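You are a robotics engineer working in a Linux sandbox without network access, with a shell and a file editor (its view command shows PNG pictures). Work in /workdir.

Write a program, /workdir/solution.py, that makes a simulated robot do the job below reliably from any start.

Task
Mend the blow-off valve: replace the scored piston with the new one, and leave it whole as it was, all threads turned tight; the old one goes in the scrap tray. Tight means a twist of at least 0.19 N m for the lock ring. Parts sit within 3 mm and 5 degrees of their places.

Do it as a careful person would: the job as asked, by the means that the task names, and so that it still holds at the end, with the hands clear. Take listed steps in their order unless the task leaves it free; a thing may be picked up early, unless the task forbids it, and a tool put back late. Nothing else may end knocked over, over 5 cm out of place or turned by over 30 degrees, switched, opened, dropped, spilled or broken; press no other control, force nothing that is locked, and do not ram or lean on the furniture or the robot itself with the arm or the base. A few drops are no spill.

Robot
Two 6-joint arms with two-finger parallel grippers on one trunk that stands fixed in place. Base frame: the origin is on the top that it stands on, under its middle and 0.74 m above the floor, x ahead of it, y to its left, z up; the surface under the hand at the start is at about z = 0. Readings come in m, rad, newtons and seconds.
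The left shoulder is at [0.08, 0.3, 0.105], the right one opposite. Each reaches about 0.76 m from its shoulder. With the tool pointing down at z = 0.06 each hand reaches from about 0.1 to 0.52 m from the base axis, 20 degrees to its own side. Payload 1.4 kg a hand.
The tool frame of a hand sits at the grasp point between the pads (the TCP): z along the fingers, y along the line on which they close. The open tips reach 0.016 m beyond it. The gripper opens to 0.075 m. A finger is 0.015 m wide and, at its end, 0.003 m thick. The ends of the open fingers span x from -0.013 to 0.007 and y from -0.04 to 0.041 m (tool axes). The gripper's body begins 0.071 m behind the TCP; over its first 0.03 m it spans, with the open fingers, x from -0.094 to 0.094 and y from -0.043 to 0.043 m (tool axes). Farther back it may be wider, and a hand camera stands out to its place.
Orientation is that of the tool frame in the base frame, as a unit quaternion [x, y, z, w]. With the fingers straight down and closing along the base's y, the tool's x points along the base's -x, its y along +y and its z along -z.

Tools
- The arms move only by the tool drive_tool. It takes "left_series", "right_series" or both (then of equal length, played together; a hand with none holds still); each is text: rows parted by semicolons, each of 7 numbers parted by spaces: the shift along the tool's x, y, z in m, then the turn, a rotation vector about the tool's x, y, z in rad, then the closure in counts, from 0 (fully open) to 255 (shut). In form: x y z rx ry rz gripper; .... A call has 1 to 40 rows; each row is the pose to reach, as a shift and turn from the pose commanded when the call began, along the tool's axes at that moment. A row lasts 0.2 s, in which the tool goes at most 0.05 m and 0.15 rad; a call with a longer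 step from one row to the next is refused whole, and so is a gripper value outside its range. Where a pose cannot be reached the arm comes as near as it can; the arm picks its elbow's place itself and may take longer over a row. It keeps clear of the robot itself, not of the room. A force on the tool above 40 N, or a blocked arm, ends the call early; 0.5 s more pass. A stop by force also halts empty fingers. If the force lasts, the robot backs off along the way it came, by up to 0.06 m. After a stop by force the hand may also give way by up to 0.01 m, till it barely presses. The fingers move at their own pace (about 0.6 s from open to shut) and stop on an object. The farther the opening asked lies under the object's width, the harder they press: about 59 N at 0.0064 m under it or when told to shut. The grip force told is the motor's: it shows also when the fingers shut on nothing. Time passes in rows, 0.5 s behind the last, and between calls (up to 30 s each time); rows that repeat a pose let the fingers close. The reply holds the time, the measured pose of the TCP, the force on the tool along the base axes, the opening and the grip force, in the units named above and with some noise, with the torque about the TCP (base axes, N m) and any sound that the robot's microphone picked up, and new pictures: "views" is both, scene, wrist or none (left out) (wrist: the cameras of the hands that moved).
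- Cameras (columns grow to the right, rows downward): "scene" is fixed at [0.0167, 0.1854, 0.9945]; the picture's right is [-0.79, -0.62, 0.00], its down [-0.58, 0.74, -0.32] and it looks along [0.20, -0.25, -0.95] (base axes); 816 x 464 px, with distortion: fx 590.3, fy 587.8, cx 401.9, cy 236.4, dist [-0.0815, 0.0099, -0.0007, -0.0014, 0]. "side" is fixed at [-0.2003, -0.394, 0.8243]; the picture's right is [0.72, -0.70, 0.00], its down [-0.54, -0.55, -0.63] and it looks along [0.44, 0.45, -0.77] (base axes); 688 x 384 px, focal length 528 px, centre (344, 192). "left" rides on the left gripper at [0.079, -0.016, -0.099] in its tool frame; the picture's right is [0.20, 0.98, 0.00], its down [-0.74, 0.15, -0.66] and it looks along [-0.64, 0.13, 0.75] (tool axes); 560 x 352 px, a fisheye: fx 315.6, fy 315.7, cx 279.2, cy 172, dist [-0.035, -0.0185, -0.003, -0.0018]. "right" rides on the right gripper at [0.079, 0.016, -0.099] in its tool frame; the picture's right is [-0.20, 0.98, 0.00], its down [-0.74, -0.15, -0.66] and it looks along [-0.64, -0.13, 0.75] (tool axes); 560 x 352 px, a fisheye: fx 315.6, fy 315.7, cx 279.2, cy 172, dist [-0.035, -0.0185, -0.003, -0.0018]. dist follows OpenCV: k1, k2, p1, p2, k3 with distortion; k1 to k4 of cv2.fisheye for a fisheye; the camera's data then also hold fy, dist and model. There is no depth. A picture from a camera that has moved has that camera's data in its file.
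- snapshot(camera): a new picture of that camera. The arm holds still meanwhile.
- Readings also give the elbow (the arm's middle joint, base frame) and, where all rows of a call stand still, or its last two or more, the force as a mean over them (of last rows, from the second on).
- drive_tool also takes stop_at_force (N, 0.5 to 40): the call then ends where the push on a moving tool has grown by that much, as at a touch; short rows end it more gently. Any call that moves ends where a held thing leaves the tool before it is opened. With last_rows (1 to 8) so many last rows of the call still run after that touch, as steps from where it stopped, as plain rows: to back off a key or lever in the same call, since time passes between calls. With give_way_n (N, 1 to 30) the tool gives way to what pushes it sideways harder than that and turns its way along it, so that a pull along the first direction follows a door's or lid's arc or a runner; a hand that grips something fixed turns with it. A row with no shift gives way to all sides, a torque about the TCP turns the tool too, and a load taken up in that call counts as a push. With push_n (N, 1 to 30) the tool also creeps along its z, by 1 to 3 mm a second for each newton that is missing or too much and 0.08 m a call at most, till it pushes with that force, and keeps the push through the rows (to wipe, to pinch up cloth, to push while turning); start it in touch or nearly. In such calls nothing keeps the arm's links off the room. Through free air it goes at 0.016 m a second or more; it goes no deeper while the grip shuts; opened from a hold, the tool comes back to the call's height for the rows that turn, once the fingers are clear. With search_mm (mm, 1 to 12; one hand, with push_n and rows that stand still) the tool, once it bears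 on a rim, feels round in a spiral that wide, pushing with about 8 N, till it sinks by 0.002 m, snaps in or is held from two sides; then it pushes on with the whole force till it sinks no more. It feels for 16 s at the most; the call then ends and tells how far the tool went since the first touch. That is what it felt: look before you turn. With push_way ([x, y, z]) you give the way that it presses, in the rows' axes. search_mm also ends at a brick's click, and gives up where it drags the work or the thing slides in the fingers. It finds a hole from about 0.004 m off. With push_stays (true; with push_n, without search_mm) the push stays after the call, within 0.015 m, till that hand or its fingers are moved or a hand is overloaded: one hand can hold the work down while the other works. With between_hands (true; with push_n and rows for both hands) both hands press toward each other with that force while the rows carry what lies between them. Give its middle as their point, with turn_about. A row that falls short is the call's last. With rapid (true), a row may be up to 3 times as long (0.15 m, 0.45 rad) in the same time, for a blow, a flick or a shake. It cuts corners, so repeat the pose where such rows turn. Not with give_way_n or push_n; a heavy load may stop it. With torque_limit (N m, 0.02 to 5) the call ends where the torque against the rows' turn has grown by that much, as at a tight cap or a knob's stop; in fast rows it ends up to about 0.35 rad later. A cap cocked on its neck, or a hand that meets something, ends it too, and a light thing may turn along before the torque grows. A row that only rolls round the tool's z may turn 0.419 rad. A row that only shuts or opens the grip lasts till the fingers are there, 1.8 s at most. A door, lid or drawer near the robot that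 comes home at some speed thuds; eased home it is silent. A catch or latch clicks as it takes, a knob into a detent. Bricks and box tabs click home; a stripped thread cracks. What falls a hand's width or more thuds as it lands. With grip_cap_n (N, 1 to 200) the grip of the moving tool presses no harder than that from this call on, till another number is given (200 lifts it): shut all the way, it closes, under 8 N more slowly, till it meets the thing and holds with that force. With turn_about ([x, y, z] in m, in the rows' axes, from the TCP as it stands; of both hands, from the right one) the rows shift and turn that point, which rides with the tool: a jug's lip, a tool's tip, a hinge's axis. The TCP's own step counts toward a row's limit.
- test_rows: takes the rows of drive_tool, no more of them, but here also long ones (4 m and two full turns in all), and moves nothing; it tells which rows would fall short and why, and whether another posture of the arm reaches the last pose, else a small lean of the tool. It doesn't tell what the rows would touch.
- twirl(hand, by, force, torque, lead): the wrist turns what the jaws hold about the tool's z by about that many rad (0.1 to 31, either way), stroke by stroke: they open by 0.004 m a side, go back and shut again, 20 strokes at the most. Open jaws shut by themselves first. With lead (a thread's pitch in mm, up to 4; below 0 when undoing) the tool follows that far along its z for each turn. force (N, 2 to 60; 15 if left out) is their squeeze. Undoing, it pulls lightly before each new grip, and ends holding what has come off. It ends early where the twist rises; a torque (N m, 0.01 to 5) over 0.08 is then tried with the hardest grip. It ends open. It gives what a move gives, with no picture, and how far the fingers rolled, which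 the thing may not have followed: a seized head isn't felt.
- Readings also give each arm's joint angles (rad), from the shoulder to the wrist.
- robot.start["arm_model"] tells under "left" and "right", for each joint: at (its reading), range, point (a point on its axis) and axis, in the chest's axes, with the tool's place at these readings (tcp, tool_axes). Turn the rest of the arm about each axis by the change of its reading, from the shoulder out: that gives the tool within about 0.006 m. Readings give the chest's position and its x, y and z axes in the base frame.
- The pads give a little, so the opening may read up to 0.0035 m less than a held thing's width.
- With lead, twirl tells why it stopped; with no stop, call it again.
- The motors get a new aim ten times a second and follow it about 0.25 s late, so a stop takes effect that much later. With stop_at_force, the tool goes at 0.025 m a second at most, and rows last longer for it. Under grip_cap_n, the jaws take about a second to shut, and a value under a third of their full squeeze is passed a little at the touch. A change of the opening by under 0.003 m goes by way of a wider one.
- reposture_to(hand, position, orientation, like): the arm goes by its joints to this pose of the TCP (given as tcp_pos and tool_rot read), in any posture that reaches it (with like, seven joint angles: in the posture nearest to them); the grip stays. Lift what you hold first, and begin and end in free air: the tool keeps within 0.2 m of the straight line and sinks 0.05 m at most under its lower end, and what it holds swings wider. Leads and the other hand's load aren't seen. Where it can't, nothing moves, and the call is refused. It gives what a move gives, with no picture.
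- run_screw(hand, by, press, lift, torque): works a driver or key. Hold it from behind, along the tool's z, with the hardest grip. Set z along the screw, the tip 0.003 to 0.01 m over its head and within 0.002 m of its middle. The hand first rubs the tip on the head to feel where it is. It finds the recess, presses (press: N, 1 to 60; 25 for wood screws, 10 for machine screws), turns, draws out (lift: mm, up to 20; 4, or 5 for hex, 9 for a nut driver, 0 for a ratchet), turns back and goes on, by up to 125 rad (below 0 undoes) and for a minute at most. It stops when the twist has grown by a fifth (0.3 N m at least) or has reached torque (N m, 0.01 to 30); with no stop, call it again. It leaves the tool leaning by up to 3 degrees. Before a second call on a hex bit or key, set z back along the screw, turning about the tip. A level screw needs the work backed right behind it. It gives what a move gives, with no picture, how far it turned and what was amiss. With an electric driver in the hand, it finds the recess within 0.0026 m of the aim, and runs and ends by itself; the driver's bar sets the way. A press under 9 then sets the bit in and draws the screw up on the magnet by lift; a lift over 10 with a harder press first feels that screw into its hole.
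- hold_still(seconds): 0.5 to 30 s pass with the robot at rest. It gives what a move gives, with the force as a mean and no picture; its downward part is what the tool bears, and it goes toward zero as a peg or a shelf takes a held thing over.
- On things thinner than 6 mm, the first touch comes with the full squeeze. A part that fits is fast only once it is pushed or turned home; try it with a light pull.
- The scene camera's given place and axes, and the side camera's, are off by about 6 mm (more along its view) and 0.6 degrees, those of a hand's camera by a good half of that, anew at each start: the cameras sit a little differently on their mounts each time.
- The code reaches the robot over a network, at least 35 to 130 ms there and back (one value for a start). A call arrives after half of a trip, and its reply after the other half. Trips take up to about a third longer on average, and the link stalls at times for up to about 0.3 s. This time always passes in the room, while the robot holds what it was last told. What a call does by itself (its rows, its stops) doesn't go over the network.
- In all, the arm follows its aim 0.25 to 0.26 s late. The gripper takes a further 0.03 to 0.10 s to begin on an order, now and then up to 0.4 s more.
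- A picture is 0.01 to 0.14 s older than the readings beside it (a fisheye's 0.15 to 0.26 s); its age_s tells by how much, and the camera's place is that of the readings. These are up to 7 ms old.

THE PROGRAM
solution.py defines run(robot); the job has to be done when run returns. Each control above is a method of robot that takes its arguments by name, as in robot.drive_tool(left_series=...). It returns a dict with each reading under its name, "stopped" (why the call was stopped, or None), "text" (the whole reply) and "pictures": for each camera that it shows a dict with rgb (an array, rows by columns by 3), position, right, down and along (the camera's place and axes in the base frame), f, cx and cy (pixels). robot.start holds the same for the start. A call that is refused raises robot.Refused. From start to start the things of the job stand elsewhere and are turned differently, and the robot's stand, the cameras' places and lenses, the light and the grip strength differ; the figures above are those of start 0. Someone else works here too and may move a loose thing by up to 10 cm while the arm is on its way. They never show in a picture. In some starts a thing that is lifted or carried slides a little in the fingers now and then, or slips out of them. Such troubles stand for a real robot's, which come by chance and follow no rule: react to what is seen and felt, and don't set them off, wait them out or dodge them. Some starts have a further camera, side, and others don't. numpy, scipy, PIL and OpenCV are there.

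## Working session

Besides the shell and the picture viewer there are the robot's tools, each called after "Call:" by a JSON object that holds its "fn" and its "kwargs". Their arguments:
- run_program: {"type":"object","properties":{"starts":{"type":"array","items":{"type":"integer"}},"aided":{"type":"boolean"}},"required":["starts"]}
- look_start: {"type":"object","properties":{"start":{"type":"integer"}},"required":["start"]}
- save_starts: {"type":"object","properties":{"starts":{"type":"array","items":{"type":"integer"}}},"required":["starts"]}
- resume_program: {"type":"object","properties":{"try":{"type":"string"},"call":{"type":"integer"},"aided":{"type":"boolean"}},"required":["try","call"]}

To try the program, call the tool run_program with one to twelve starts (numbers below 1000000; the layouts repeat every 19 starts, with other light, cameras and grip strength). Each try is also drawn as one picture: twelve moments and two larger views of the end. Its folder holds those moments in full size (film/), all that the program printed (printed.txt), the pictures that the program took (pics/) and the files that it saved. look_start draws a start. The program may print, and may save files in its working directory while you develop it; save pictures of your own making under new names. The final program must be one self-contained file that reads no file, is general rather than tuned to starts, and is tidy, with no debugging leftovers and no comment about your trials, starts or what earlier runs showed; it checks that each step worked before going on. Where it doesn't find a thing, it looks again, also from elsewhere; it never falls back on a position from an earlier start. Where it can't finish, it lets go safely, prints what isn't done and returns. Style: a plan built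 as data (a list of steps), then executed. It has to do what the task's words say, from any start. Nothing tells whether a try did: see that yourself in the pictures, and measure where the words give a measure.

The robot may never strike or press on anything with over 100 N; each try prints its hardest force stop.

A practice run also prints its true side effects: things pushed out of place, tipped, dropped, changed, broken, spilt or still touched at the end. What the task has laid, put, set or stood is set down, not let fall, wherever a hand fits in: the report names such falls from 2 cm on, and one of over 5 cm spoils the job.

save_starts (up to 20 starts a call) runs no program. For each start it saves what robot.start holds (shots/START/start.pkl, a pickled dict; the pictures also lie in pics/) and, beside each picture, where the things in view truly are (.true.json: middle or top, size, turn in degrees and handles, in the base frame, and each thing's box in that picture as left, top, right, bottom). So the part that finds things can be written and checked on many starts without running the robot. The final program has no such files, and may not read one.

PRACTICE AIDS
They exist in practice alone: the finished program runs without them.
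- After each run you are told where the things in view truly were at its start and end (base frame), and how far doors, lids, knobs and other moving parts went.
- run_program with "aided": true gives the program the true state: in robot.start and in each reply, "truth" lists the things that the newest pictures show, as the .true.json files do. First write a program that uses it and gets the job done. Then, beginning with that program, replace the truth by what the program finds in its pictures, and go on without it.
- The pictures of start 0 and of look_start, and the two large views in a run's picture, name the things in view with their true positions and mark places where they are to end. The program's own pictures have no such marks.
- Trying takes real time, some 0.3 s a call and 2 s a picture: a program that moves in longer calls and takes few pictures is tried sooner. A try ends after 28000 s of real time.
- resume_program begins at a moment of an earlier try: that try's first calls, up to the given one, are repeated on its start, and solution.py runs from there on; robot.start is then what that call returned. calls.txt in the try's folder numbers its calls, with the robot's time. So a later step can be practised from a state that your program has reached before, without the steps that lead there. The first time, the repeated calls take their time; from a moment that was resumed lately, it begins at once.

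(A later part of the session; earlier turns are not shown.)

Call:
{"fn": "run_program", "kwargs": {"starts": [2011,2012,2013,2014,2015,2016,2017,2018,2019,2020,2021,2022], "aided": true}}

```text
start 2011: the program ran to its end; ended at 1200 s after 629 calls; force stops 0; side effects: none; picture: runs/028_start2011/film.png
truly, at the start (base frame, m): new piston middle [0.333, 0.179, 0.027], turned -119.0 degrees; valve dome middle [0.315, -0.07, 0.088], turned -90.0 degrees; lock ring middle [0.315, -0.07, 0.062], turned -90.0 degrees; scrap top [0.3, -0.26, 0.004], turned -90.0 degrees; scrap tray middle [0.3, -0.26, 0.015], turned -90.0 degrees; leaflet middle [0.56, -0.151, 0.133], turned -101.0 degrees; sealed tub middle [0.73, 0.48, 0.025], turned -104.0 degrees
truly, at the end (base frame, m): valve dome middle [0.315, -0.07, 0.088], turned 105.0 degrees; lock ring middle [0.249, -0.033, 0.016], turned -62.0 degrees; scored piston middle [0.304, -0.256, 0.031], turned -102.0 degrees; scrap top [0.3, -0.26, 0.004], turned -90.0 degrees; scrap tray middle [0.3, -0.26, 0.015], turned -90.0 degrees; leaflet middle [0.56, -0.151, 0.133], turned -101.0 degrees
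lay_aside (lock ring): the fingers have shut on nothing
lay_aside (spring seat): the fingers have shut on nothing
scrap (scored piston): the fingers have shut on nothing
scrap (scored piston): the scored piston is not where it should be
put_on (new piston): stopped in row 7 (left hand): the held thing left the tool; the commanded pose is now the measured one
put_on (spring): the fingers have shut on nothing
put_on (dome): the fingers have shut on nothing
screw_on (lock ring): the lock ring is not where it should be
screw_on (lock ring): the lock ring is not where it should be
screw_on (lock ring): the lock ring is not where it should be
screw_on (lock ring): the lock ring is not where it should be
screw_on (lock ring): the lock ring is not where it should be
screw_on (lock ring): the lock ring is not where it should be
FAILED screw_on lock ring 6 attempts failed

start 2012: the program ran to its end; ended at 1644 s after 890 calls; force stops 0; side effects: bv worn was dropped, not set down; picture: runs/028_start2012/film.png
truly, at the start (base frame, m): new piston middle [0.22, 0.021, 0.027], turned -80.0 degrees; valve dome middle [0.315, 0.08, 0.088], turned -90.0 degrees; lock ring middle [0.315, 0.08, 0.062], turned -90.0 degrees; scrap top [0.3, -0.11, 0.004], turned -90.0 degrees; scrap tray middle [0.3, -0.11, 0.015], turned -90.0 degrees; leaflet middle [0.58, 0.058, 0.133], turned -93.0 degrees; aerosol can middle [0.73, -0.48, 0.098], turned -76.0 degrees
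truly, at the end (base frame, m): new piston middle [0.315, 0.08, 0.057], turned 167.0 degrees; valve dome middle [0.315, 0.08, 0.088], turned -124.0 degrees; lock ring middle [0.315, 0.08, 0.062], turned -12.0 degrees; scored piston middle [0.324, -0.136, 0.02], turned 164.0 degrees; scrap top [0.302, -0.111, 0.004], turned -90.0 degrees
lay_aside (lock ring): the fingers have shut on nothing
lay_aside (spring seat): the fingers have shut on nothing
scrap (scored piston): the fingers have shut on nothing
put_on (new piston): the fingers have shut on nothing
put_on (spring): the fingers have shut on nothing
put_on (spring): the spring is not where it should be
put_on (spring seat): the spring seat will not stand where it can be picked up
put_on (spring seat): the spring seat will not stand where it can be picked up
put_on (dome): the fingers have shut on nothing
The lock ring is home, at a twist of 0.65 N m as read.

start 2013: the program ran to its end; ended at 835 s after 531 calls; force stops 0; side effects: bv worn was dropped, not set down; picture: runs/028_start2013/film.png
truly, at the start (base frame, m): new piston middle [0.261, 0.246, 0.027], turned 80.0 degrees; valve dome middle [0.215, 0.13, 0.088], turned -90.0 degrees; lock ring middle [0.215, 0.13, 0.062], turned -90.0 degrees; scrap top [0.2, -0.06, 0.004], turned -90.0 degrees; leaflet middle [0.461, 0.195, 0.133], turned -80.0 degrees; aerosol can middle [0.63, -0.43, 0.098], turned -76.0 degrees; scrap tray middle [0.2, -0.06, 0.015], turned -90.0 degrees
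truly, at the end (base frame, m): new piston middle [0.215, 0.13, 0.057], turned 25.0 degrees; valve dome middle [0.215, 0.13, 0.088], turned -122.0 degrees; lock ring middle [0.215, 0.13, 0.062], turned -138.0 degrees; scored piston middle [0.204, -0.081, 0.02], turned 165.0 degrees; scrap top [0.2, -0.059, 0.004], turned -90.0 degrees
lay_aside (dome): the fingers have shut on nothing
lay_aside (spring seat): the fingers have shut on nothing
lay_aside (spring): the fingers have shut on nothing
scrap (scored piston): the fingers have shut on nothing
put_on (new piston): the new piston is not where it should be
put_on (new piston): the fingers have shut on nothing
screw_on (lock ring): the fingers have shut on nothing
The lock ring is home, at a twist of 0.72 N m as read.

start 2014: the program ran to its end; ended at 1371 s after 874 calls; force stops 0; side effects: bv worn was dropped, not set down; picture: runs/028_start2014/film.png
truly, at the start (base frame, m): new piston middle [0.289, 0.124, 0.027], turned 101.0 degrees; valve dome middle [0.215, -0.02, 0.088], turned -90.0 degrees; lock ring middle [0.215, -0.02, 0.062], turned -90.0 degrees; scrap top [0.2, -0.21, 0.004], turned -90.0 degrees; scrap tray middle [0.2, -0.21, 0.015], turned -90.0 degrees; leaflet middle [0.487, -0.004, 0.133], turned -99.0 degrees; sealed tub middle [0.63, 0.53, 0.025], turned -104.0 degrees; aerosol can middle [0.63, -0.58, 0.098], turned -76.0 degrees
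truly, at the end (base frame, m): piston spring middle [0.214, -0.02, 0.072], turned 103.0 degrees; spring seat middle [0.215, -0.02, 0.093], turned -41.0 degrees; valve dome middle [0.215, -0.021, 0.088], turned -42.0 degrees; lock ring middle [0.215, -0.02, 0.062], turned -30.0 degrees; scored piston middle [0.206, -0.195, 0.031], turned -113.0 degrees; scrap top [0.2, -0.21, 0.004], turned -90.0 degrees; scrap tray middle [0.2, -0.21, 0.015], turned -90.0 degrees
lay_aside (lock ring): the fingers have shut on nothing
scrap (scored piston): the fingers have shut on nothing
put_on (new piston): the fingers have shut on nothing
put_on (spring): the fingers have shut on nothing
put_on (spring seat): the fingers have shut on nothing
put_on (spring seat): the spring seat does not go into its place
put_on (dome): the fingers have shut on nothing
The lock ring is home, at a twist of 0.68 N m as read.

start 2015: the program ran to its end; ended at 574 s after 295 calls; force stops 0; side effects: bv worn is still touched; picture: runs/028_start2015/film.png
truly, at the start (base frame, m): new piston middle [0.161, 0.202, 0.027], turned 36.0 degrees; valve dome middle [0.165, 0.08, 0.088], turned -90.0 degrees; lock ring middle [0.165, 0.08, 0.062], turned -90.0 degrees; scrap top [0.15, -0.11, 0.004], turned -90.0 degrees; leaflet middle [0.405, 0.095, 0.133], turned -95.0 degrees; aerosol can middle [0.58, -0.48, 0.098], turned -76.0 degrees; scrap tray middle [0.15, -0.11, 0.015], turned -90.0 degrees; sealed tub middle [0.58, 0.63, 0.025], turned -104.0 degrees
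truly, at the end (base frame, m): new piston middle [0.161, 0.202, 0.027], turned 36.0 degrees; piston spring middle [0.275, 0.119, 0.016], turned -100.0 degrees; spring seat middle [0.277, 0.044, 0.008], turned -111.0 degrees; valve dome middle [0.257, 0.193, 0.031], turned -52.0 degrees; lock ring middle [0.24, 0.322, 0.01], turned -64.0 degrees; scored piston middle [0.13, -0.064, 0.057], turned -169.0 degrees; scrap top [0.144, -0.123, 0.004], turned -93.0 degrees; scrap tray middle [0.144, -0.123, 0.015], turned -93.0 degrees; leaflet middle [0.406, 0.095, 0.133], turned -95.0 degrees; aerosol can middle [0.58, -0.48, 0.098], turned -76.0 degrees
scrap (scored piston): the fingers have shut on nothing
scrap (scored piston): the scored piston is not where it should be
scrap (scored piston): the scored piston is not where it should be
scrap (scored piston): the fingers have shut on nothing
scrap (scored piston): the scrap tray is not where it should be
scrap (scored piston): something is in the way of the scored piston
FAILED scrap scored piston 6 attempts failed

start 2016: the program ran to its end; ended at 879 s after 449 calls; force stops 0; side effects: bv worn was dropped, not set down; picture: runs/028_start2016/film.png
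truly, at the start (base frame, m): new piston middle [0.199, 0.097, 0.027], turned -77.0 degrees; valve dome middle [0.215, -0.02, 0.088], turned -90.0 degrees; lock ring middle [0.215, -0.02, 0.062], turned -90.0 degrees; scrap top [0.2, -0.21, 0.004], turned -90.0 degrees; scrap tray middle [0.2, -0.21, 0.015], turned -90.0 degrees; leaflet middle [0.412, 0.019, 0.133], turned -89.0 degrees; sealed tub middle [0.63, 0.53, 0.025], turned -104.0 degrees; aerosol can middle [0.63, -0.58, 0.098], turned -76.0 degrees
truly, at the end (base frame, m): new piston middle [0.215, -0.02, 0.057], turned -103.0 degrees; piston spring middle [0.215, -0.02, 0.072], turned -158.0 degrees; spring seat middle [0.215, -0.02, 0.093], turned -47.0 degrees; valve dome middle [-0.033, -0.076, 0.02], turned -47.0 degrees; lock ring middle [0.313, -0.23, 0.01], turned -154.0 degrees; scored piston middle [0.204, -0.179, 0.031], turned -114.0 degrees; scrap top [0.2, -0.21, 0.004], turned -90.0 degrees; leaflet middle [0.412, 0.019, 0.133], turned -89.0 degrees; scrap tray middle [0.2, -0.21, 0.015], turned -90.0 degrees
lay_aside (lock ring): the fingers have shut on nothing
lay_aside (dome): the fingers have shut on nothing
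lay_aside (spring): the fingers have shut on nothing
scrap (scored piston): the fingers have shut on nothing
put_on (new piston): the fingers have shut on nothing
put_on (spring seat): the fingers have shut on nothing
put_on (dome): the right hand cannot reach [ 0.8 -0.1  0.2]
put_on (dome): the dome is not where it should be
put_on (dome): the dome is not where it should be
put_on (dome): the dome is not where it should be
put_on (dome): the dome is not where it should be
put_on (dome): the dome is not where it should be
FAILED put_on dome 6 attempts failed

start 2017: the program ran to its end; ended at 967 s after 571 calls; force stops 0; side effects: bv worn was dropped, not set down; picture: runs/028_start2017/film.png
truly, at the start (base frame, m): new piston middle [0.3, 0.238, 0.027], turned -85.0 degrees; valve dome middle [0.315, 0.03, 0.088], turned -90.0 degrees; lock ring middle [0.315, 0.03, 0.062], turned -90.0 degrees; scrap top [0.3, -0.16, 0.004], turned -90.0 degrees; scrap tray middle [0.3, -0.16, 0.015], turned -90.0 degrees; leaflet middle [0.529, 0.032, 0.133], turned -94.0 degrees; aerosol can middle [0.73, -0.53, 0.098], turned -76.0 degrees; sealed tub middle [0.73, 0.58, 0.025], turned -104.0 degrees
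truly, at the end (base frame, m): new piston middle [0.315, 0.03, 0.057], turned -113.0 degrees; valve dome middle [0.315, 0.03, 0.088], turned -140.0 degrees; lock ring middle [0.315, 0.03, 0.062], turned -56.0 degrees; scored piston middle [0.306, -0.128, 0.031], turned -168.0 degrees; scrap top [0.3, -0.16, 0.004], turned -90.0 degrees; scrap tray middle [0.3, -0.16, 0.015], turned -90.0 degrees
lay_aside (lock ring): the fingers have shut on nothing
lay_aside (dome): the fingers have shut on nothing
lay_aside (spring seat): the fingers have shut on nothing
scrap (scored piston): the fingers have shut on nothing
put_on (new piston): the fingers have shut on nothing
put_on (spring): the fingers have shut on nothing
put_on (spring seat): the spring seat is not where it should be
The lock ring is home, at a twist of 0.61 N m as read.

start 2018: the program ran to its end; ended at 720 s after 378 calls; force stops 0; side effects: bv spring on the floor; bv worn was dropped, not set down; picture: runs/028_start2018/film.png
truly, at the start (base frame, m): new piston middle [0.23, 0.165, 0.027], turned -103.0 degrees; valve dome middle [0.265, 0.03, 0.088], turned -90.0 degrees; lock ring middle [0.265, 0.03, 0.062], turned -90.0 degrees; scrap top [0.25, -0.16, 0.004], turned -90.0 degrees; scrap tray middle [0.25, -0.16, 0.015], turned -90.0 degrees; leaflet middle [0.492, 0.149, 0.133], turned -76.0 degrees; aerosol can middle [0.68, -0.53, 0.098], turned -76.0 degrees
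truly, at the end (base frame, m): new piston middle [0.265, 0.03, 0.057], turned 53.0 degrees; spring seat middle [0.295, 0.152, 0.008], turned -81.0 degrees; valve dome middle [0.138, -0.024, 0.031], turned -114.0 degrees; lock ring middle [0.125, 0.078, 0.01], turned -152.0 degrees; scored piston middle [0.257, -0.128, 0.031], turned -79.0 degrees; scrap top [0.25, -0.16, 0.004], turned -90.0 degrees; scrap tray middle [0.25, -0.16, 0.015], turned -90.0 degrees; leaflet middle [0.492, 0.149, 0.133], turned -76.0 degrees
lay_aside (spring seat): the fingers have shut on nothing
lay_aside (spring): the fingers have shut on nothing
scrap (scored piston): the fingers have shut on nothing
put_on (new piston): the fingers have shut on nothing
put_on (spring): the spring is not where it should be
put_on (spring): the spring is not where it should be
put_on (spring): the spring is not where it should be
FAILED put_on spring the spring is nowhere to be seen

start 2019: the program ran to its end; ended at 1423 s after 1018 calls; force stops 0; side effects: bv worn was dropped, not set down; picture: runs/028_start2019/film.png
truly, at the start (base frame, m): new piston middle [0.143, 0.118, 0.027], turned -168.0 degrees; valve dome middle [0.265, 0.13, 0.088], turned -90.0 degrees; lock ring middle [0.265, 0.13, 0.062], turned -90.0 degrees; scrap top [0.25, -0.06, 0.004], turned -90.0 degrees; leaflet middle [0.531, 0.139, 0.133], turned -88.0 degrees; scrap tray middle [0.25, -0.06, 0.015], turned -90.0 degrees; aerosol can middle [0.68, -0.43, 0.098], turned -76.0 degrees
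truly, at the end (base frame, m): piston spring middle [0.265, 0.13, 0.072], turned 155.0 degrees; spring seat middle [0.264, 0.131, 0.093], turned 38.0 degrees; valve dome middle [0.265, 0.131, 0.088], turned -114.0 degrees; lock ring middle [0.265, 0.13, 0.062], turned 46.0 degrees; scored piston middle [0.273, -0.09, 0.02], turned -148.0 degrees; scrap top [0.25, -0.055, 0.004], turned -89.0 degrees
lay_aside (dome): the fingers have shut on nothing
lay_aside (spring seat): the fingers have shut on nothing
lay_aside (spring): the fingers have shut on nothing
scrap (scored piston): the fingers have shut on nothing
put_on (new piston): the fingers have shut on nothing
put_on (spring): the fingers have shut on nothing
put_on (spring seat): the spring seat is not where it should be
screw_on (lock ring): the fingers have shut on nothing
The lock ring is home, at a twist of 0.58 N m as read.

start 2020: the program ran to its end; ended at 1184 s after 724 calls; force stops 0; side effects: bv seat is still touched; picture: runs/028_start2020/film.png
truly, at the start (base frame, m): new piston middle [0.149, 0.136, 0.027], turned -44.0 degrees; valve dome middle [0.215, 0.03, 0.088], turned -90.0 degrees; lock ring middle [0.215, 0.03, 0.062], turned -90.0 degrees; scrap top [0.2, -0.16, 0.004], turned -90.0 degrees; scrap tray middle [0.2, -0.16, 0.015], turned -90.0 degrees; leaflet middle [0.494, 0.047, 0.133], turned -91.0 degrees; aerosol can middle [0.63, -0.53, 0.098], turned -76.0 degrees; sealed tub middle [0.63, 0.58, 0.025], turned -104.0 degrees
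truly, at the end (base frame, m): new piston middle [0.215, 0.03, 0.057], turned -147.0 degrees; piston spring middle [0.215, 0.03, 0.072], turned -2.0 degrees; spring seat middle [0.325, 0.283, 0.015], turned -28.0 degrees; valve dome middle [0.331, 0.105, 0.031], turned -84.0 degrees; lock ring middle [0.26, 0.19, 0.01], turned -102.0 degrees; scored piston middle [0.208, -0.161, 0.031], turned -146.0 degrees; scrap top [0.2, -0.16, 0.004], turned -90.0 degrees; leaflet middle [0.494, 0.047, 0.133], turned -91.0 degrees; scrap tray middle [0.2, -0.16, 0.015], turned -90.0 degrees; sealed tub middle [0.63, 0.58, 0.025], turned -104.0 degrees
lay_aside (spring): the fingers have shut on nothing
scrap (scored piston): the fingers have shut on nothing
put_on (new piston): the fingers have shut on nothing
put_on (spring seat): the fingers have shut on nothing
put_on (spring seat): the right hand fell short
put_on (spring seat): the right hand fell short
put_on (spring seat): the right hand fell short
put_on (spring seat): something is in the way of the spring seat
put_on (spring seat): something is in the way of the spring seat
FAILED put_on spring seat 6 attempts failed

start 2021: the program ran to its end; ended at 514 s after 216 calls; force stops 0; side effects: bv worn was dropped, not set down; picture: runs/028_start2021/film.png
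truly, at the start (base frame, m): new piston middle [0.408, 0.214, 0.027], turned -144.0 degrees; valve dome middle [0.315, 0.13, 0.088], turned -90.0 degrees; lock ring middle [0.315, 0.13, 0.062], turned -90.0 degrees; scrap top [0.3, -0.06, 0.004], turned -90.0 degrees; leaflet middle [0.585, 0.181, 0.133], turned -94.0 degrees; scrap tray middle [0.3, -0.06, 0.015], turned -90.0 degrees; aerosol can middle [0.73, -0.43, 0.098], turned -76.0 degrees
truly, at the end (base frame, m): new piston middle [0.408, 0.214, 0.027], turned -144.0 degrees; piston spring middle [0.103, 0.126, 0.016], turned -131.0 degrees; spring seat middle [0.166, 0.023, 0.008], turned -125.0 degrees; valve dome middle [0.31, 0.292, 0.031], turned -60.0 degrees; lock ring middle [0.213, 0.125, 0.01], turned -119.0 degrees; scored piston middle [0.366, 0.045, 0.016], turned -51.0 degrees; scrap top [0.3, -0.06, 0.004], turned -90.0 degrees; scrap tray middle [0.3, -0.06, 0.015], turned -90.0 degrees; leaflet middle [0.585, 0.181, 0.133], turned -94.0 degrees
lay_aside (lock ring): the fingers have shut on nothing
scrap (scored piston): the fingers have shut on nothing
scrap (scored piston): the scored piston is not where it should be
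scrap (scored piston): the scored piston is not where it should be
scrap (scored piston): the scored piston is not where it should be
scrap (scored piston): the scored piston is not where it should be
scrap (scored piston): the scored piston is not where it should be
FAILED scrap scored piston 6 attempts failed

start 2022: the program ran to its end; ended at 964 s after 546 calls; force stops 0; side effects: none; picture: runs/028_start2022/film.png
truly, at the start (base frame, m): new piston middle [0.363, 0.029, 0.027], turned -30.0 degrees; valve dome middle [0.265, 0.08, 0.088], turned -90.0 degrees; lock ring middle [0.265, 0.08, 0.062], turned -90.0 degrees; scrap top [0.25, -0.11, 0.004], turned -90.0 degrees; leaflet middle [0.532, 0.154, 0.133], turned -83.0 degrees; scrap tray middle [0.25, -0.11, 0.015], turned -90.0 degrees; aerosol can middle [0.68, -0.48, 0.098], turned -76.0 degrees; sealed tub middle [0.68, 0.63, 0.025], turned -104.0 degrees
truly, at the end (base frame, m): new piston middle [0.265, 0.08, 0.057], turned -58.0 degrees; valve dome middle [0.265, 0.08, 0.088], turned -125.0 degrees; lock ring middle [0.265, 0.08, 0.062], turned 169.0 degrees; scored piston middle [0.251, -0.108, 0.031], turned -161.0 degrees; scrap top [0.25, -0.11, 0.004], turned -90.0 degrees
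lay_aside (lock ring): the fingers have shut on nothing
lay_aside (dome): the fingers have shut on nothing
lay_aside (spring): the fingers have shut on nothing
scrap (scored piston): the fingers have shut on nothing
put_on (new piston): the fingers have shut on nothing
put_on (spring seat): the fingers have shut on nothing
The lock ring is home, at a twist of 0.57 N m as read.
```

```bash
cd /workdir; ls; wc -l src/*.py; cat fin.sh mk.sh; ls runs | tail -20
```

```text
D.pkl
a1.py
a2.py
a3.py
a4.py
a5.py
a6.py
a7.py
a8.py
a9.py
bundle.py
cov.py
cov0.pkl
cov0.txt
cov1.pkl
cov1.txt
errm.py
ev.py
exp.py
exp10.py
exp11.py
exp12.py
exp13.py
exp14.py
exp15.py
exp16.py
fin.sh
final_v1.py
final_v2.py
finger.pkl
finger2.pkl
fingerfit.py
fingerfit2.py
geo.py
jl.py
kin.py
lg.py
lib0.py
mc.py
mk.sh
mont.py
mv.py
ov.py
pics
pr1.py
pr2.py
q1.py
q2.py
q3.pkl
q3.py
q4.py
q5.py
q6.py
q7.py
q8.py
q9.py
runs
shots
sm.py
solution.py
src
src_v1
src_v2
src_v3
src_v4
src_v5
src_v6
src_v7
start0
sub.py
t1.py
t2.py
t3.py
t4.py
t5.py
t6.py
t7.py
t8.py
t9.py
t_scene.py
tl.py
tl2.py
und.py
v
valvefit.py
vb.py
views.pkl
views2.pkl
vis.py
  190 src/a_geom.py
  179 src/b_shapes.py
   70 src/c_parts.py
  154 src/c_spot.py
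  271 src/d_hand.py
   93 src/dev.py
   90 src/e_room.py
  620 src/f_job.py
 1667 total
cat src/[a-z]_*.py > solution.py
cat src/[a-z]_*.py src/dev.py ${1:-exp.py} > solution.py
027_start2002
027_start2003
027_start2005
027_start2006
027_start2007
027_start2008
027_start2009
027_start2010
028_start2011
028_start2012
028_start2013
028_start2014
028_start2015
028_start2016
028_start2017
028_start2018
028_start2019
028_start2020
028_start2021
028_start2022
```

```bash
cd /workdir; cat src/f_job.py
```

```text
# ---------------------------------------------------------------- the job

CRUISE = 0.155
SWING = 1.4                 # half a stroke on the lock ring
SQUEEZE = 35
INSET = 0.0015              # a part is gripped this far toward the broad side of the fingers
RISING, TIGHT, AT_STOP = 0.22, 0.3, 0.55        # twist as read, with the joints' friction in it (N m)
BACK, FORTH = -0.72, 0.78   # the hand's utmost leans close to the table
LEANS = (0, -0.15, 0.3, 0.55, FORTH)
FAIR = 0.3

Stance = namedtuple("Stance", "score yaw lean")


def gripping(part, T, yaw, lean=0.0):
    """The hand's pose for gripping a part that rests at T: upright, on its side or upside down."""
    height, inset = [(part.grip, INSET + 0.0085 * np.sin(lean)), (max(0.02, part.girth / 2 + 0.006), 0.015 * np.sin(lean)),
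                     (0.02, 0.0085 * np.sin(lean))][quarters(T)]
    return downward(part.foot(T) + height * UP - inset * heading(yaw), yaw, lean)


def straightened(T):
    """The hand come upright. From a forward lean it turns about its body, which draws the tips back."""
    yaw = yaw_of(T)
    return downward(T[:3, 3] - 0.12 * max(np.arcsin(T[:3, 2] @ heading(yaw)), 0) * heading(yaw), yaw)


def overlooking(point, yaw, lean):
    """The hand's pose for a first look at a part that is to be gripped so."""
    return straightened(downward(point - 0.015 * heading(yaw) + 0.11 * UP, yaw, lean))


def opening(width):
    return min(OPEN, width + 0.022)


def grips(hand, T, leans=(0,)):
    """The yaws and leans at which a hand may grip a part that rests at T."""
    yaws = top_way(T) + np.array([0, np.pi]) if quarters(T) == 1 else hand.bearing(T[:3, 3]) + np.linspace(-1.8, 1.8, 13)
    return [(yaw, lean) for lean in leans for yaw in yaws]


def righting_grips(hand, T):
    """The grips from which a fallen part can be given a quarter turn toward upright."""
    return [(top_way(T), BACK), (top_way(T) + np.pi, FORTH)] if quarters(T) == 1 else grips(hand, T, (BACK, FORTH))


class Job:
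    def __init__(self, robot):
        self.link = Link(robot)
        self.hands = [Hand(self.link, name) for name in ("left", "right")]
        self.bench = Bench([hand.base for hand in self.hands])
        self.hand = self.main = self.held = self.hold = self.gripped = None
        self.trained = set()

    # ---- getting about

    def travel(self, target, but=()):
        """Up to the cruising height, round the arm's base by the clearest arc, and down to the target."""
        hand = self.hand
        height = max(CRUISE, self.bench.top + 0.012 + self.overhang)

        def polar(T):
            bearing = hand.bearing(T[:3, 3])
            return np.array([hand.radius(T), bearing, wrap(yaw_of(T) - bearing)])

        def arc(limit):
            a, b = polar(straightened(hand.T)), polar(target)
            corners = [a, np.r_[np.clip(a[0], 0.17, limit), a[1:]], np.r_[np.clip(b[0], 0.17, limit), b[1:]], b]
            steps = [p + (q - p) * t for p, q in zip(corners, corners[1:])
                     for t in np.linspace(0, 1, 1 + int(np.ceil(abs((q - p) / [0.03, 0.1, 0.14]).max())))[1:]]
            return [downward(hand.base + r * heading(bearing) + height * UP, bearing + roll) for r, bearing, roll in [a, *steps]]

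        path = max((arc(limit) for limit in (1, 0.32, 0.28, 0.24, 0.2)),
                   key=lambda path: min(self.bench.clearance(hand.hull(path, hand.width), but), 0.02))
        hand.settle(*path, target, within=0.004)

    def rise(self, z):
        self.hand.follow([at_height(self.hand.T, z)], step=0.012)

    def park(self):
        hand = self.hand
        if hand is not None:
            self.travel(downward(hand.base + 0.24 * heading(1.2 * hand.side) + CRUISE * UP, 1.2 * hand.side))
            self.hand = None

    def switch(self, hand):
        if hand is not self.hand:
            self.park()
            self.hand = hand

    def use(self, hand):
        self.switch(hand)
        if hand.name not in self.trained:
            self.train()

    def stance(self, hand, point, width, choices, poses, but, lift=0.03):
        """The best choice of yaw and lean for work over a point; `poses` gives the hand's lowest poses
        for a choice. Its score is 1 at most; below 0 it cannot be done."""
        bearing, best = hand.bearing(point), Stance(-99.0, 0.0, 0.0)
        least = min(abs(lean) for _, lean in choices)
        for cost, yaw, lean in sorted((0.1 * abs(wrap(yaw - bearing)) + 0.4 * np.sqrt(abs(lean) - least), yaw, lean)
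                                      for yaw, lean in choices):
            if best.score < 1 - cost:
                low, high = poses(yaw, lean), overlooking(point, yaw, lean)
                room = self.bench.clearance(hand.hull([*low, *(shifted(T, lift * UP) for T in low), high], opening(width)), but)
                slack = min(hand.slack(hand.joints_for(T)).min() for T in low)
                ease = min(1, room / 0.02, slack / 0.1)
                score = ease - cost * abs(ease)
                if score > best.score:
                    allowed = score < -1 or all(map(hand.reaches, [*low, high] if lean > 0.1 else low))
                    best = max(best, Stance(score if allowed else -1.0, yaw, lean))
        return best

    def stance_at(self, hand, part, T, choices=None, but=(), lift=0.03):
        """The best way for a hand to grip a part that rests at T."""
        return self.stance(hand, part.foot(T), part.span(T), choices or grips(hand, T),
                           lambda yaw, lean: [gripping(part, T, yaw, lean)], [part, *but], lift)

    def stance_at_valve(self, hand, part):
        return self.stance_at(hand, part, self.bench.on_valve(part), but=["valve"], lift=part.gates[0] - part.home)

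    def stance_down(self, point, but=()):
        """The best way to set the held part down. If it is to lie, it must lie well for being stood up."""
        hand, part, tilt = self.hand, self.held, self.tilt

        def poses(yaw, _):
            T = part.resting(point, yaw, tilt)
            return [T @ inv(self.hold)] + [gripping(part, T, yaw, BACK if tilt > 0 else FORTH)] * (quarters(T) == 1)

        return self.stance(hand, point, hand.width, grips(hand, pose(point), [self.lean - tilt]), poses, but)

    def best_hand(self, part, point, but=()):
        """The hand that does best both at the valve and at a point, and how well."""
        scores = [min(self.stance_at_valve(hand, part).score, self.stance_at(hand, part, pose(point), but=but).score) for hand in self.hands]
        return max(zip(self.hands, scores), key=lambda pair: pair[1] + 0.2 * (pair[0] is self.hand))

    def free_spot(self, hands):
        """The place nearest the valve where the held part can be set down and these hands can get at it."""
        bench, part = self.bench, self.held
        grid = np.array([[x, y, 0] for x in np.arange(0.08, 0.45, 0.015) for y in np.arange(-0.55, 0.55, 0.015)])
        room = np.min([block.distance(grid) for block in bench.obstacles()], 0) - part.radius
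        cost = norm(grid - bench.axis, axis=1) + 6 * np.maximum(0.065 - room, 0)
        for hand in hands:
            cost += 4 * np.maximum(abs(norm(grid - hand.base, axis=1) - 0.265) - 0.075, 0)
        order = [i for i in np.argsort(cost) if room[i] > 0.02][:40]
        for least in 0.85, 0.5, 0.1:
            for i in order:
                if all(self.stance_at(h, part, pose(grid[i])).score > least for h in hands) and self.stance_down(grid[i]).score > least - 0.15:
                    return grid[i]
        raise Trouble(f"there is no room for the {part.name}")

    # ---- seeing

    def views(self):
        """Pictures of the bench: from the fixed cameras, then from the hands all round their reach."""
        self.park()
        for camera in "scene", "side", "scene":
            if camera in self.link.state["pictures"]:
                yield self.link.picture(camera)
        for hand in self.hands:
            self.switch(hand)
            for bearing, roll in (0.6, 0), (0, 0), (-0.6, 0), (-1.2, 0), (-1.0, -0.9), (-0.2, -1.5), (-0.8, 1.5):
                self.travel(downward(hand.base + 0.2 * heading(bearing * hand.side) + CRUISE * UP, (bearing + roll) * hand.side))
                yield hand.look()

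    def search(self, name, find):
        for view in self.views():
            found = find(view)
            if found is not None:
                return found
        raise Trouble(f"the {name} is nowhere to be seen")

    def locate(self, part):
        """Finds a part that is not in the fingers: in its place on the valve, or on the table."""
        bench = self.bench
        bench.loose.pop(part, None)
        bench.strayed.setdefault(part, [])
        if part in bench.stack or self.hand is not None and norm(self.hand.T[:2, 3] - bench.axis[:2]) < 0.06:
            self.use(self.main)
            self.travel(downward(bench.axis + CRUISE * UP, self.stance_at_valve(self.hand, part).yaw), ["valve"])
            view = self.look()
            bench.stack = [other for other in bench.stack if other is not part]
            if self.lift_of(part, view) is not None:
                bench.stack.append(part)
                return
        bench.loose[part] = self.search(part.name, lambda view: find_part(view, part, lambda p: bench.may_rest(part, p), bench.bodies()))

    def train(self):
        """Learns where a hand truly is by looking at the valve from several sides."""
        hand, point = self.hand, self.bench.axis
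        bearing, mounted, fixes = hand.bearing(point), False, 0
        hand.jaws(OPEN)
        for back, roll, z in (0.08, 0, 0.155), (0.075, 0.9, 0.14), (0.075, -0.9, 0.14), (0.05, 0, 0.155):
            target = downward(point - back * heading(bearing + roll) + z * UP, bearing + roll)
            if fixes and self.bench.clearance(hand.hull([target], OPEN)) < 0.015:
                continue
            self.travel(target)
            mounted = mounted or hand.find_mount()
            fixes += self.look(wide=not fixes, must=False) is not None
        if not fixes:
            raise Mishap(f"the {hand.name} hand's camera does not find the valve")
        self.trained.add(hand.name)

    def look(self, wide=False, must=True):
        """A hand's picture at the valve; it corrects the hand's pose and that of what it holds."""
        hand, bench = self.hand, self.bench
        for wide in wide, True:
            view = hand.look()
            others = bench.bodies()
            if self.held:
                self.check_hold(view)
                others.append((self.held.shape, hand.T @ self.hold))
            if wide:
                T, support, _ = fit_shape(view, WHOLE if RING in bench.stack else BODY, bench.valve, [0.02] * 3 + [0.1] * 3,
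                                          others, reach=70, turns=(-0.07, 0, 0.07), zooms=(0.92, 1, 1.08))
            else:
                T, support, _ = fit_shape(view, BODY, bench.valve, [0.003] * 3 + [0.01] * 3, others, reach=10)
            if support > 0.5:
                hand.fix(bench.valve @ inv(T) @ hand.T)
                return view.placed(hand.T @ hand.mount)
        if must:
            raise Mishap("the valve is not where it should be")
        return None

    def check_hold(self, view):
        """The first picture of a grip tells how far ahead the part sits, later ones whether it has slid."""
        view = view.placed(self.hand.mount)
        others = [(shape, inv(self.hand.T) @ T) for shape, T in [(BODY, self.bench.valve), *self.bench.bodies()]]
        if self.gripped is None:
            T, support, _ = fit_shape(view, self.held.shape, self.hold, [0.003, 0.001, 0.001, 0.01, 0.02, 1e-3], others)
            self.gripped = self.hold = T if support > 0.65 else self.hold
            return
        T, support = find_hold(view, self.held, self.gripped, others)
        if support > 0.5 and norm(gap(T, self.gripped)[:3]) > 0.004:
            self.gripped = self.hold = T
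        elif support > 0.65:
            self.hold = T

    @property
    def lean(self):
        """How far the fingers lean against what they hold."""
        return np.arctan2(-self.hold[0, 2], -self.hold[2, 2])

    @property
    def tilt(self):
        """The tilt at which the held part is set down: as nearly upright as the hand can lean."""
        left = np.sign(self.lean) * ((abs(self.lean) + 0.5) // (np.pi / 2)) * np.pi / 2
        return self.lean - np.clip(self.lean - left, BACK, FORTH)

    @property
    def overhang(self):
        """How far the held part reaches below the upright hand's grasp point."""
        return self.hold[2, 3] + self.held.depth(self.lean) if self.held else 0.0

    @property
    def slid(self):
        return self.hold[2, 3] - self.held.grip > 0.005 or abs(self.lean) > 5 * DEG

    def lift_of(self, part, view):
        """How far above its place on the valve a part is seen to sit; None if it does not sit there."""
        bench = self.bench
        others = [(BODY, bench.valve), *bench.bodies(but=part)]
        T, support, _ = max((fit_shape(view, part.shape, bench.on_valve(part, lift), [0.001, 0.001, 0.003, 0.03, 0.03, 1e-3], others)
                             for lift in (0, 0.004)), key=lambda fit: fit[1])
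        miss = gap(T, bench.on_valve(part))
        if support > 0.5 and norm(miss[:2]) < 0.003 and tilt_of(T) < 4 * DEG and -0.004 < miss[2] < part.rest + 0.003:
            return miss[2]
        return None

    def check_tray(self, view):
        part = self.held or OLD_PISTON
        T = self.hand.T @ self.hold if self.held else self.bench.loose[part]
        tray, support, _ = fit_shape(view, TRAY, self.bench.tray, [0.01, 0.01, 0.003, 0.01, 0.01, 0.05], [(part.shape, T)], reach=30)
        if support < 0.55 or norm(tray[:2, 3] - part.foot(T)[:2]) > 0.025:
            self.bench.tray = None
            raise Mishap("the scrap tray is not where it should be")

    def line_up(self, target, within):
        """Brings the hand to a pose at the valve, by sight. `target` gives the pose after each look."""
        for _ in range(3):
            self.hand.settle(target(), within=1.5 * within, step=0.012)
            self.look()
            miss = gap(target(), self.hand.T)
            if norm(miss[:2]) < within and abs(miss[2]) < 2 * within:
                break

    # ---- gripping and letting go

    def grip(self, part, T):
        """Shuts the fingers on a part that rests at T."""
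        hand = self.hand
        hand.jaws(0, grip_cap_n=SQUEEZE)
        if not -0.004 < hand.width - part.span(T) < 0.002:
            raise Mishap(f"the fingers did not close on the {part.name}")
        self.held, self.hold, self.gripped = part, inv(hand.T) @ T, None
        self.hold = pose(self.hold[:3, 3] * [1, 0, 1], turn([0, self.lean, 0]) @ UPRIGHT)

    def release(self):
        self.held = None
        self.hand.jaws(opening(self.hand.width))

    def placing(self, point, yaw, tilt=0.0):
        """The hand's pose that puts the held part on a point."""
        return self.held.resting(point, yaw, tilt) @ inv(self.hold)

    def touch_down(self, target):
        """Lowers the hand to the target, or as far as it takes for what it holds to bear on something.
        The soft arm presses by a few newtons only. Returns how far above the target the hand has stopped."""
        hand, floor = self.hand, target[2, 3] - 0.005
        for _ in range(14):
            z = hand.T[2, 3]
            goal = max(z - 0.011, min(floor, z - 0.005))
            hand.follow([at_height(target, goal)], step=0.004, jiggle=True)
            if hand.T[2, 3] > goal + 0.003 and z - hand.T[2, 3] < (0.001 if hand.T[2, 3] > target[2, 3] + 0.002 else 1):
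                break
        return hand.T[2, 3] - target[2, 3]

    def ease(self, target):
        """Takes the push off, so that the hand stays where it is when it lets go."""
        self.hand.follow([at_height(target, self.hand.T[2, 3] - 0.002)])

    # ---- at the table

    def pick_up(self, part, hand, choices):
        """Tells whether it did: it leaves a part that turns out to rest otherwise than was thought."""
        self.use(hand)
        bench = self.bench
        planned = T = bench.loose[part]
        stance = self.stance_at(hand, part, T, choices)
        self.travel(overlooking(part.foot(T), stance.yaw, stance.lean))
        hand.jaws(opening(part.span(T)))
        for look in range(6):
            T = bench.spot(hand.look(), part, T, close=look > 0)
            if T[:3, 2] @ planned[:3, 2] < 0.96:
                return False
            target = gripping(part, T, stance.yaw + wrap(top_way(T) - top_way(planned)) * (quarters(T) == 1), stance.lean)
            miss, hover = gap(target, hand.T), part.top(T) + 0.025
            if norm(miss[:3]) < 0.002:
                break
            if norm(miss[:2]) > 0.005:
                self.rise(max(hand.T[2, 3], hover))
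                target = at_height(target, hover)
            hand.settle(target, step=0.012)
        self.grip(part, part.settled(T))
        del bench.loose[part]
        self.check_hold(hand.look())
        self.rise(hand.T[2, 3] + 0.025)
        return True

    def set_down(self, point, in_tray=False):
        hand, part, bench = self.hand, self.held, self.bench
        but = ["tray"] * in_tray
        _, yaw, lean = self.stance_down(point, but)

        def above(z):
            return self.placing(point + z * UP, yaw, self.tilt)

        self.travel(above(0.04), but)
        view = hand.look()
        self.check_hold(view)
        if in_tray:
            self.check_tray(view)
        hand.follow([above(0.006)], step=0.008)
        if self.touch_down(above(0)) > 0.008:
            self.check_hold(hand.look())
            if self.touch_down(above(0)) > 0.008:
                raise Mishap(f"something is in the way of the {part.name}")
        self.ease(above(0))
        T = bench.loose[part] = part.settled(hand.T @ self.hold)
        self.release()
        hand.follow([at_height(hand.T, part.top(T) + 0.03), overlooking(point, yaw, lean)], step=0.012)
        view = hand.look()
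        bench.spot(view, part, T)
        if in_tray:
            self.check_tray(view)

    # ---- at the valve

    def take_off(self, part, hand):
        self.use(hand)
        bench = self.bench
        yaw = hand.bearing(bench.axis) - SWING if part is RING else self.stance_at_valve(hand, part).yaw
        self.travel(gripping(part, pose(bench.axis + (part.gates[0] + 0.005) * UP), yaw), ["valve"])
        hand.jaws(opening(part.width))
        view = self.look()
        if part is RING:
            self.unscrew(part, self.ring_lift(view))
        else:
            self.line_up(lambda: gripping(part, bench.on_valve(part), yaw), 0.0012)
            self.grip(part, bench.on_valve(part))
        bench.stack.remove(part)
        self.look()
        yaw = yaw_of(hand.T)
        hand.follow([self.placing(bench.axis + (part.gates[0] + 0.008) * UP, yaw)], step=0.005)
        self.look()
        if self.slid:
            self.lower_in(part, yaw)
            raise Mishap(f"the {part.name} slid in the fingers")

    def lower_in(self, part, yaw):
        """Lowers the held part into its place, feeling round for it if need be, and lets go."""
        hand, bench = self.hand, self.bench
        for z in part.gates:
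            if z < (hand.T @ self.hold)[2, 3] + 0.004:
                self.line_up(lambda: self.placing(bench.axis + z * UP, yaw), 0.0008)
        for radius in 0, 0.002, 0.004:
            seated = self.placing(bench.axis + (part.home + part.rest) * UP, yaw)
            if radius:
                hand.follow([shifted(at_height(seated, hand.T[2, 3] - 0.005), radius * heading(a)) for a in np.arange(17) * np.pi / 8])
            self.touch_down(seated)
            self.look()
            if (hand.T @ self.hold)[2, 3] < part.home + part.rest + 0.0022:
                break
        else:
            raise Mishap(f"the {part.name} does not go into its place")
        self.ease(seated)
        self.release()
        bench.stack.append(part)
        self.rise(part.home + part.height + 0.03)
        if self.lift_of(part, self.look()) is None:
            raise Mishap(f"the {part.name} does not sit in its place")

    def ring_lift(self, view):
        return np.clip(self.lift_of(RING, view) or 0, 0, RING.rest)

    def on_ring(self, roll, lift):
        return gripping(RING, self.bench.on_valve(RING, lift), self.hand.bearing(self.bench.axis) + roll)

    def regrip_ring(self, roll, lift):
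        """Swings the open hand round to a roll and grips the ring."""
        now = wrap(yaw_of(self.hand.T) - self.hand.bearing(self.bench.axis))
        if abs(now - roll) > 0.5:
            self.hand.follow([self.on_ring(r, lift + 0.002) for r in np.linspace(now, roll, 22)])
        self.line_up(lambda: self.on_ring(roll, lift), 0.0012)
        self.grip(RING, self.bench.on_valve(RING, lift))

    def unscrew(self, ring, lift):
        """Turns the ring stroke by stroke, till it comes along with a light pull."""
        hand, gain = self.hand, PITCH * SWING / np.pi
        for _ in range(16):
            self.regrip_ring(-SWING, lift)
            hand.follow([self.on_ring(SWING * (2 * t - 1), lift + gain * t) for t in np.linspace(0, 1, 22)[1:]])
            lift = min(lift + gain, ring.rest)
            low = hand.T[2, 3]
            hand.follow([self.on_ring(SWING, lift + 0.016)], step=0.004)
            if hand.T[2, 3] - low > 0.005:
                return
            hand.follow([self.on_ring(SWING, lift)], step=0.008)
            self.release()
        raise Trouble("the lock ring does not come off")

    def tighten(self, ring, lift):
        """Turns the ring down in short steps, and shorter ones once the twist rises, till it is at its stop.
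        Returns the last twist."""
        hand, twists = self.hand, [0.0]
        for _ in range(16):
            self.regrip_ring(SWING, lift)
            roll, floor = SWING, hand.T[2, 3] - ring.home - ring.grip - 0.003
            while roll > 0.01 - SWING:
                steps = np.array([0.07] if max(twists[-2:]) > RISING else [0.14, 0.28])
                hand.follow([self.on_ring(r, floor) for r in roll - steps])
                roll -= steps[-1]
                twists.append(hand.reading("ft_torque")[2])
                if twists[-1] > AT_STOP and twists[-2] > RISING or min(twists[-8:]) > TIGHT:
                    self.release()
                    return twists[-1]
            lift = max(0, lift - PITCH * SWING / np.pi)
            self.release()
        raise Mishap("the lock ring does not come tight")

    # ---- the steps of the plan

    def survey(self, new_part):
        """Takes both arms out of the way and finds the valve, the tray, the leaflet and the new part."""
        bench = self.bench
        for hand in self.hands:
            self.hand, T = hand, hand.T
            hand.follow([shifted(T, (0.22 - hand.radius(T)) * heading(hand.bearing(T[:3, 3])) + 0.02 * UP)])
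            self.park()
        for view in self.views():
            for name, find in ("valve", find_valve), ("tray", find_tray), ("leaflet", find_leaflet):
                if getattr(bench, name) is None:
                    setattr(bench, name, find(view))
            if bench.valve is not None and bench.tray is not None and (bench.leaflet is not None or view.fisheye):
                break
        else:
            raise Trouble("the valve or the scrap tray is nowhere to be seen")
        self.main = min(self.hands, key=lambda hand: norm(hand.base - bench.axis))
        self.locate(new_part)

    def lay_aside(self, part):
        if part in self.bench.stack:
            self.take_off(part, self.main)
            self.set_down(self.free_spot([self.main]))

    def scrap(self, part):
        if self.bench.in_tray(part):
            return
        point = self.bench.tray[:3, 3] + TRAY_FLOOR * UP
        hand, score = self.best_hand(part, point, ["tray"])
        if part in self.bench.stack and score > FAIR:
            self.take_off(part, hand)
        else:
            self.lay_aside(part)
            self.fetch(part, max(self.hands, key=lambda hand: self.stance_at(hand, part, pose(point), but=["tray"]).score))
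        self.set_down(point, in_tray=True)

    def fetch(self, part, hand):
        """Picks a part up with this hand, fingers upright. If it has fallen over or stands badly
        for that, it is first turned or moved, by whichever hand gets at it best."""

        def best(options):
            return max(((self.stance_at(h, part, T, choices).score, h, choices) for h, choices in options), key=lambda option: option[0])

        for patience in range(8, 0, -1):
            T = self.bench.loose[part]
            score, mover, choices = best([(h, righting_grips(h, T)) for h in self.hands] if quarters(T) else [(hand, grips(hand, T))])
            if score < FAIR and patience > 3:
                other = best([(h, grips(h, T, LEANS)) for h in self.hands])
                if other[0] > 1.5 * score:
                    score, mover, choices = other
            if self.pick_up(part, mover, choices):
                if mover is hand and abs(self.lean) < 0.1:
                    return
                self.set_down(self.free_spot({mover, hand}))
        raise Mishap(f"the {part.name} will not stand where it can be picked up")

    def put_on(self, part):
        bench = self.bench
        if part not in bench.stack:
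            hand, score = self.best_hand(part, part.foot(bench.loose[part]))
            self.fetch(part, hand if score > FAIR else self.main)
            yaw = self.stance_at_valve(self.hand, part).yaw
            self.travel(self.placing(bench.axis + (part.gates[0] + 0.012) * UP, yaw), ["valve"])
            self.look()
            if self.slid:
                raise Mishap(f"the {part.name} slid in the fingers")
            self.lower_in(part, yaw)

    def screw_on(self, ring):
        self.put_on(ring)
        self.use(self.main)
        self.travel(self.on_ring(SWING, 0.075), ["valve"])
        self.hand.jaws(OPEN)
        twist = self.tighten(ring, self.ring_lift(self.look()))
        self.rise(CRUISE)
        lift = self.lift_of(ring, self.look())
        if lift is None or lift > 0.002:
            self.lay_aside(ring)
            raise Mishap("the lock ring was not home")
        print(f"The lock ring is home, at a twist of {twist:.2f} N m as read.")

    def withdraw(self, _):
        self.park()

    # ---- after a mishap

    def free_hand(self):
        """Stands what the hand carries on a free spot, or else just opens it. Tells if it stood something."""
        hand = self.hand
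        if self.held and self.held not in self.bench.stack and not hand.empty:
            self.rise(max(hand.T[2, 3], self.bench.top + 0.012 + self.overhang))
            self.set_down(self.free_spot([hand]))
            return True
        if hand is not None and hand.closure == 255:
            self.held = None
            hand.jaws(max(hand.width + 0.015, 0.035))
        return False

    def recover(self, part):
        if self.main is not None:
            if not self.free_hand():
                self.locate(part)
            if self.bench.tray is None:
                self.bench.tray = self.search("scrap tray", find_tray)


PLAN = [
    ("survey", NEW_PISTON),
    ("lay_aside", RING),
    ("lay_aside", DOME),
    ("lay_aside", SEAT),
    ("lay_aside", SPRING),
    ("scrap", OLD_PISTON),
    ("put_on", NEW_PISTON),
    ("put_on", SPRING),
    ("put_on", SEAT),
    ("put_on", DOME),
    ("screw_on", RING),
    ("withdraw", RING),
]
ATTEMPTS = 6


def carry_out(job, action, part):
    for attempt in range(ATTEMPTS):
        try:
            if attempt:
                job.recover(part)
            return getattr(job, action)(part)
        except Mishap as mishap:
            print(f"{action} ({part.name}): {mishap}")
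    raise Trouble(f"{ATTEMPTS} attempts failed")


def run(robot):
    job = Job(robot)
    for index, step in enumerate(PLAN):
        try:
            carry_out(job, *step)
        except Exception as trouble:
            print(f"Giving up: {trouble}. Not done:", ", ".join(f"{action} ({part.name})" for action, part in PLAN[index:]))
            for tidy in job.free_hand, job.free_hand, job.park:
                try:
                    tidy()
                except Exception as trouble:
                    print(f"While letting go: {trouble}")
            return
    print("The valve is whole again with the new piston; the scored one is in the scrap tray.")
```

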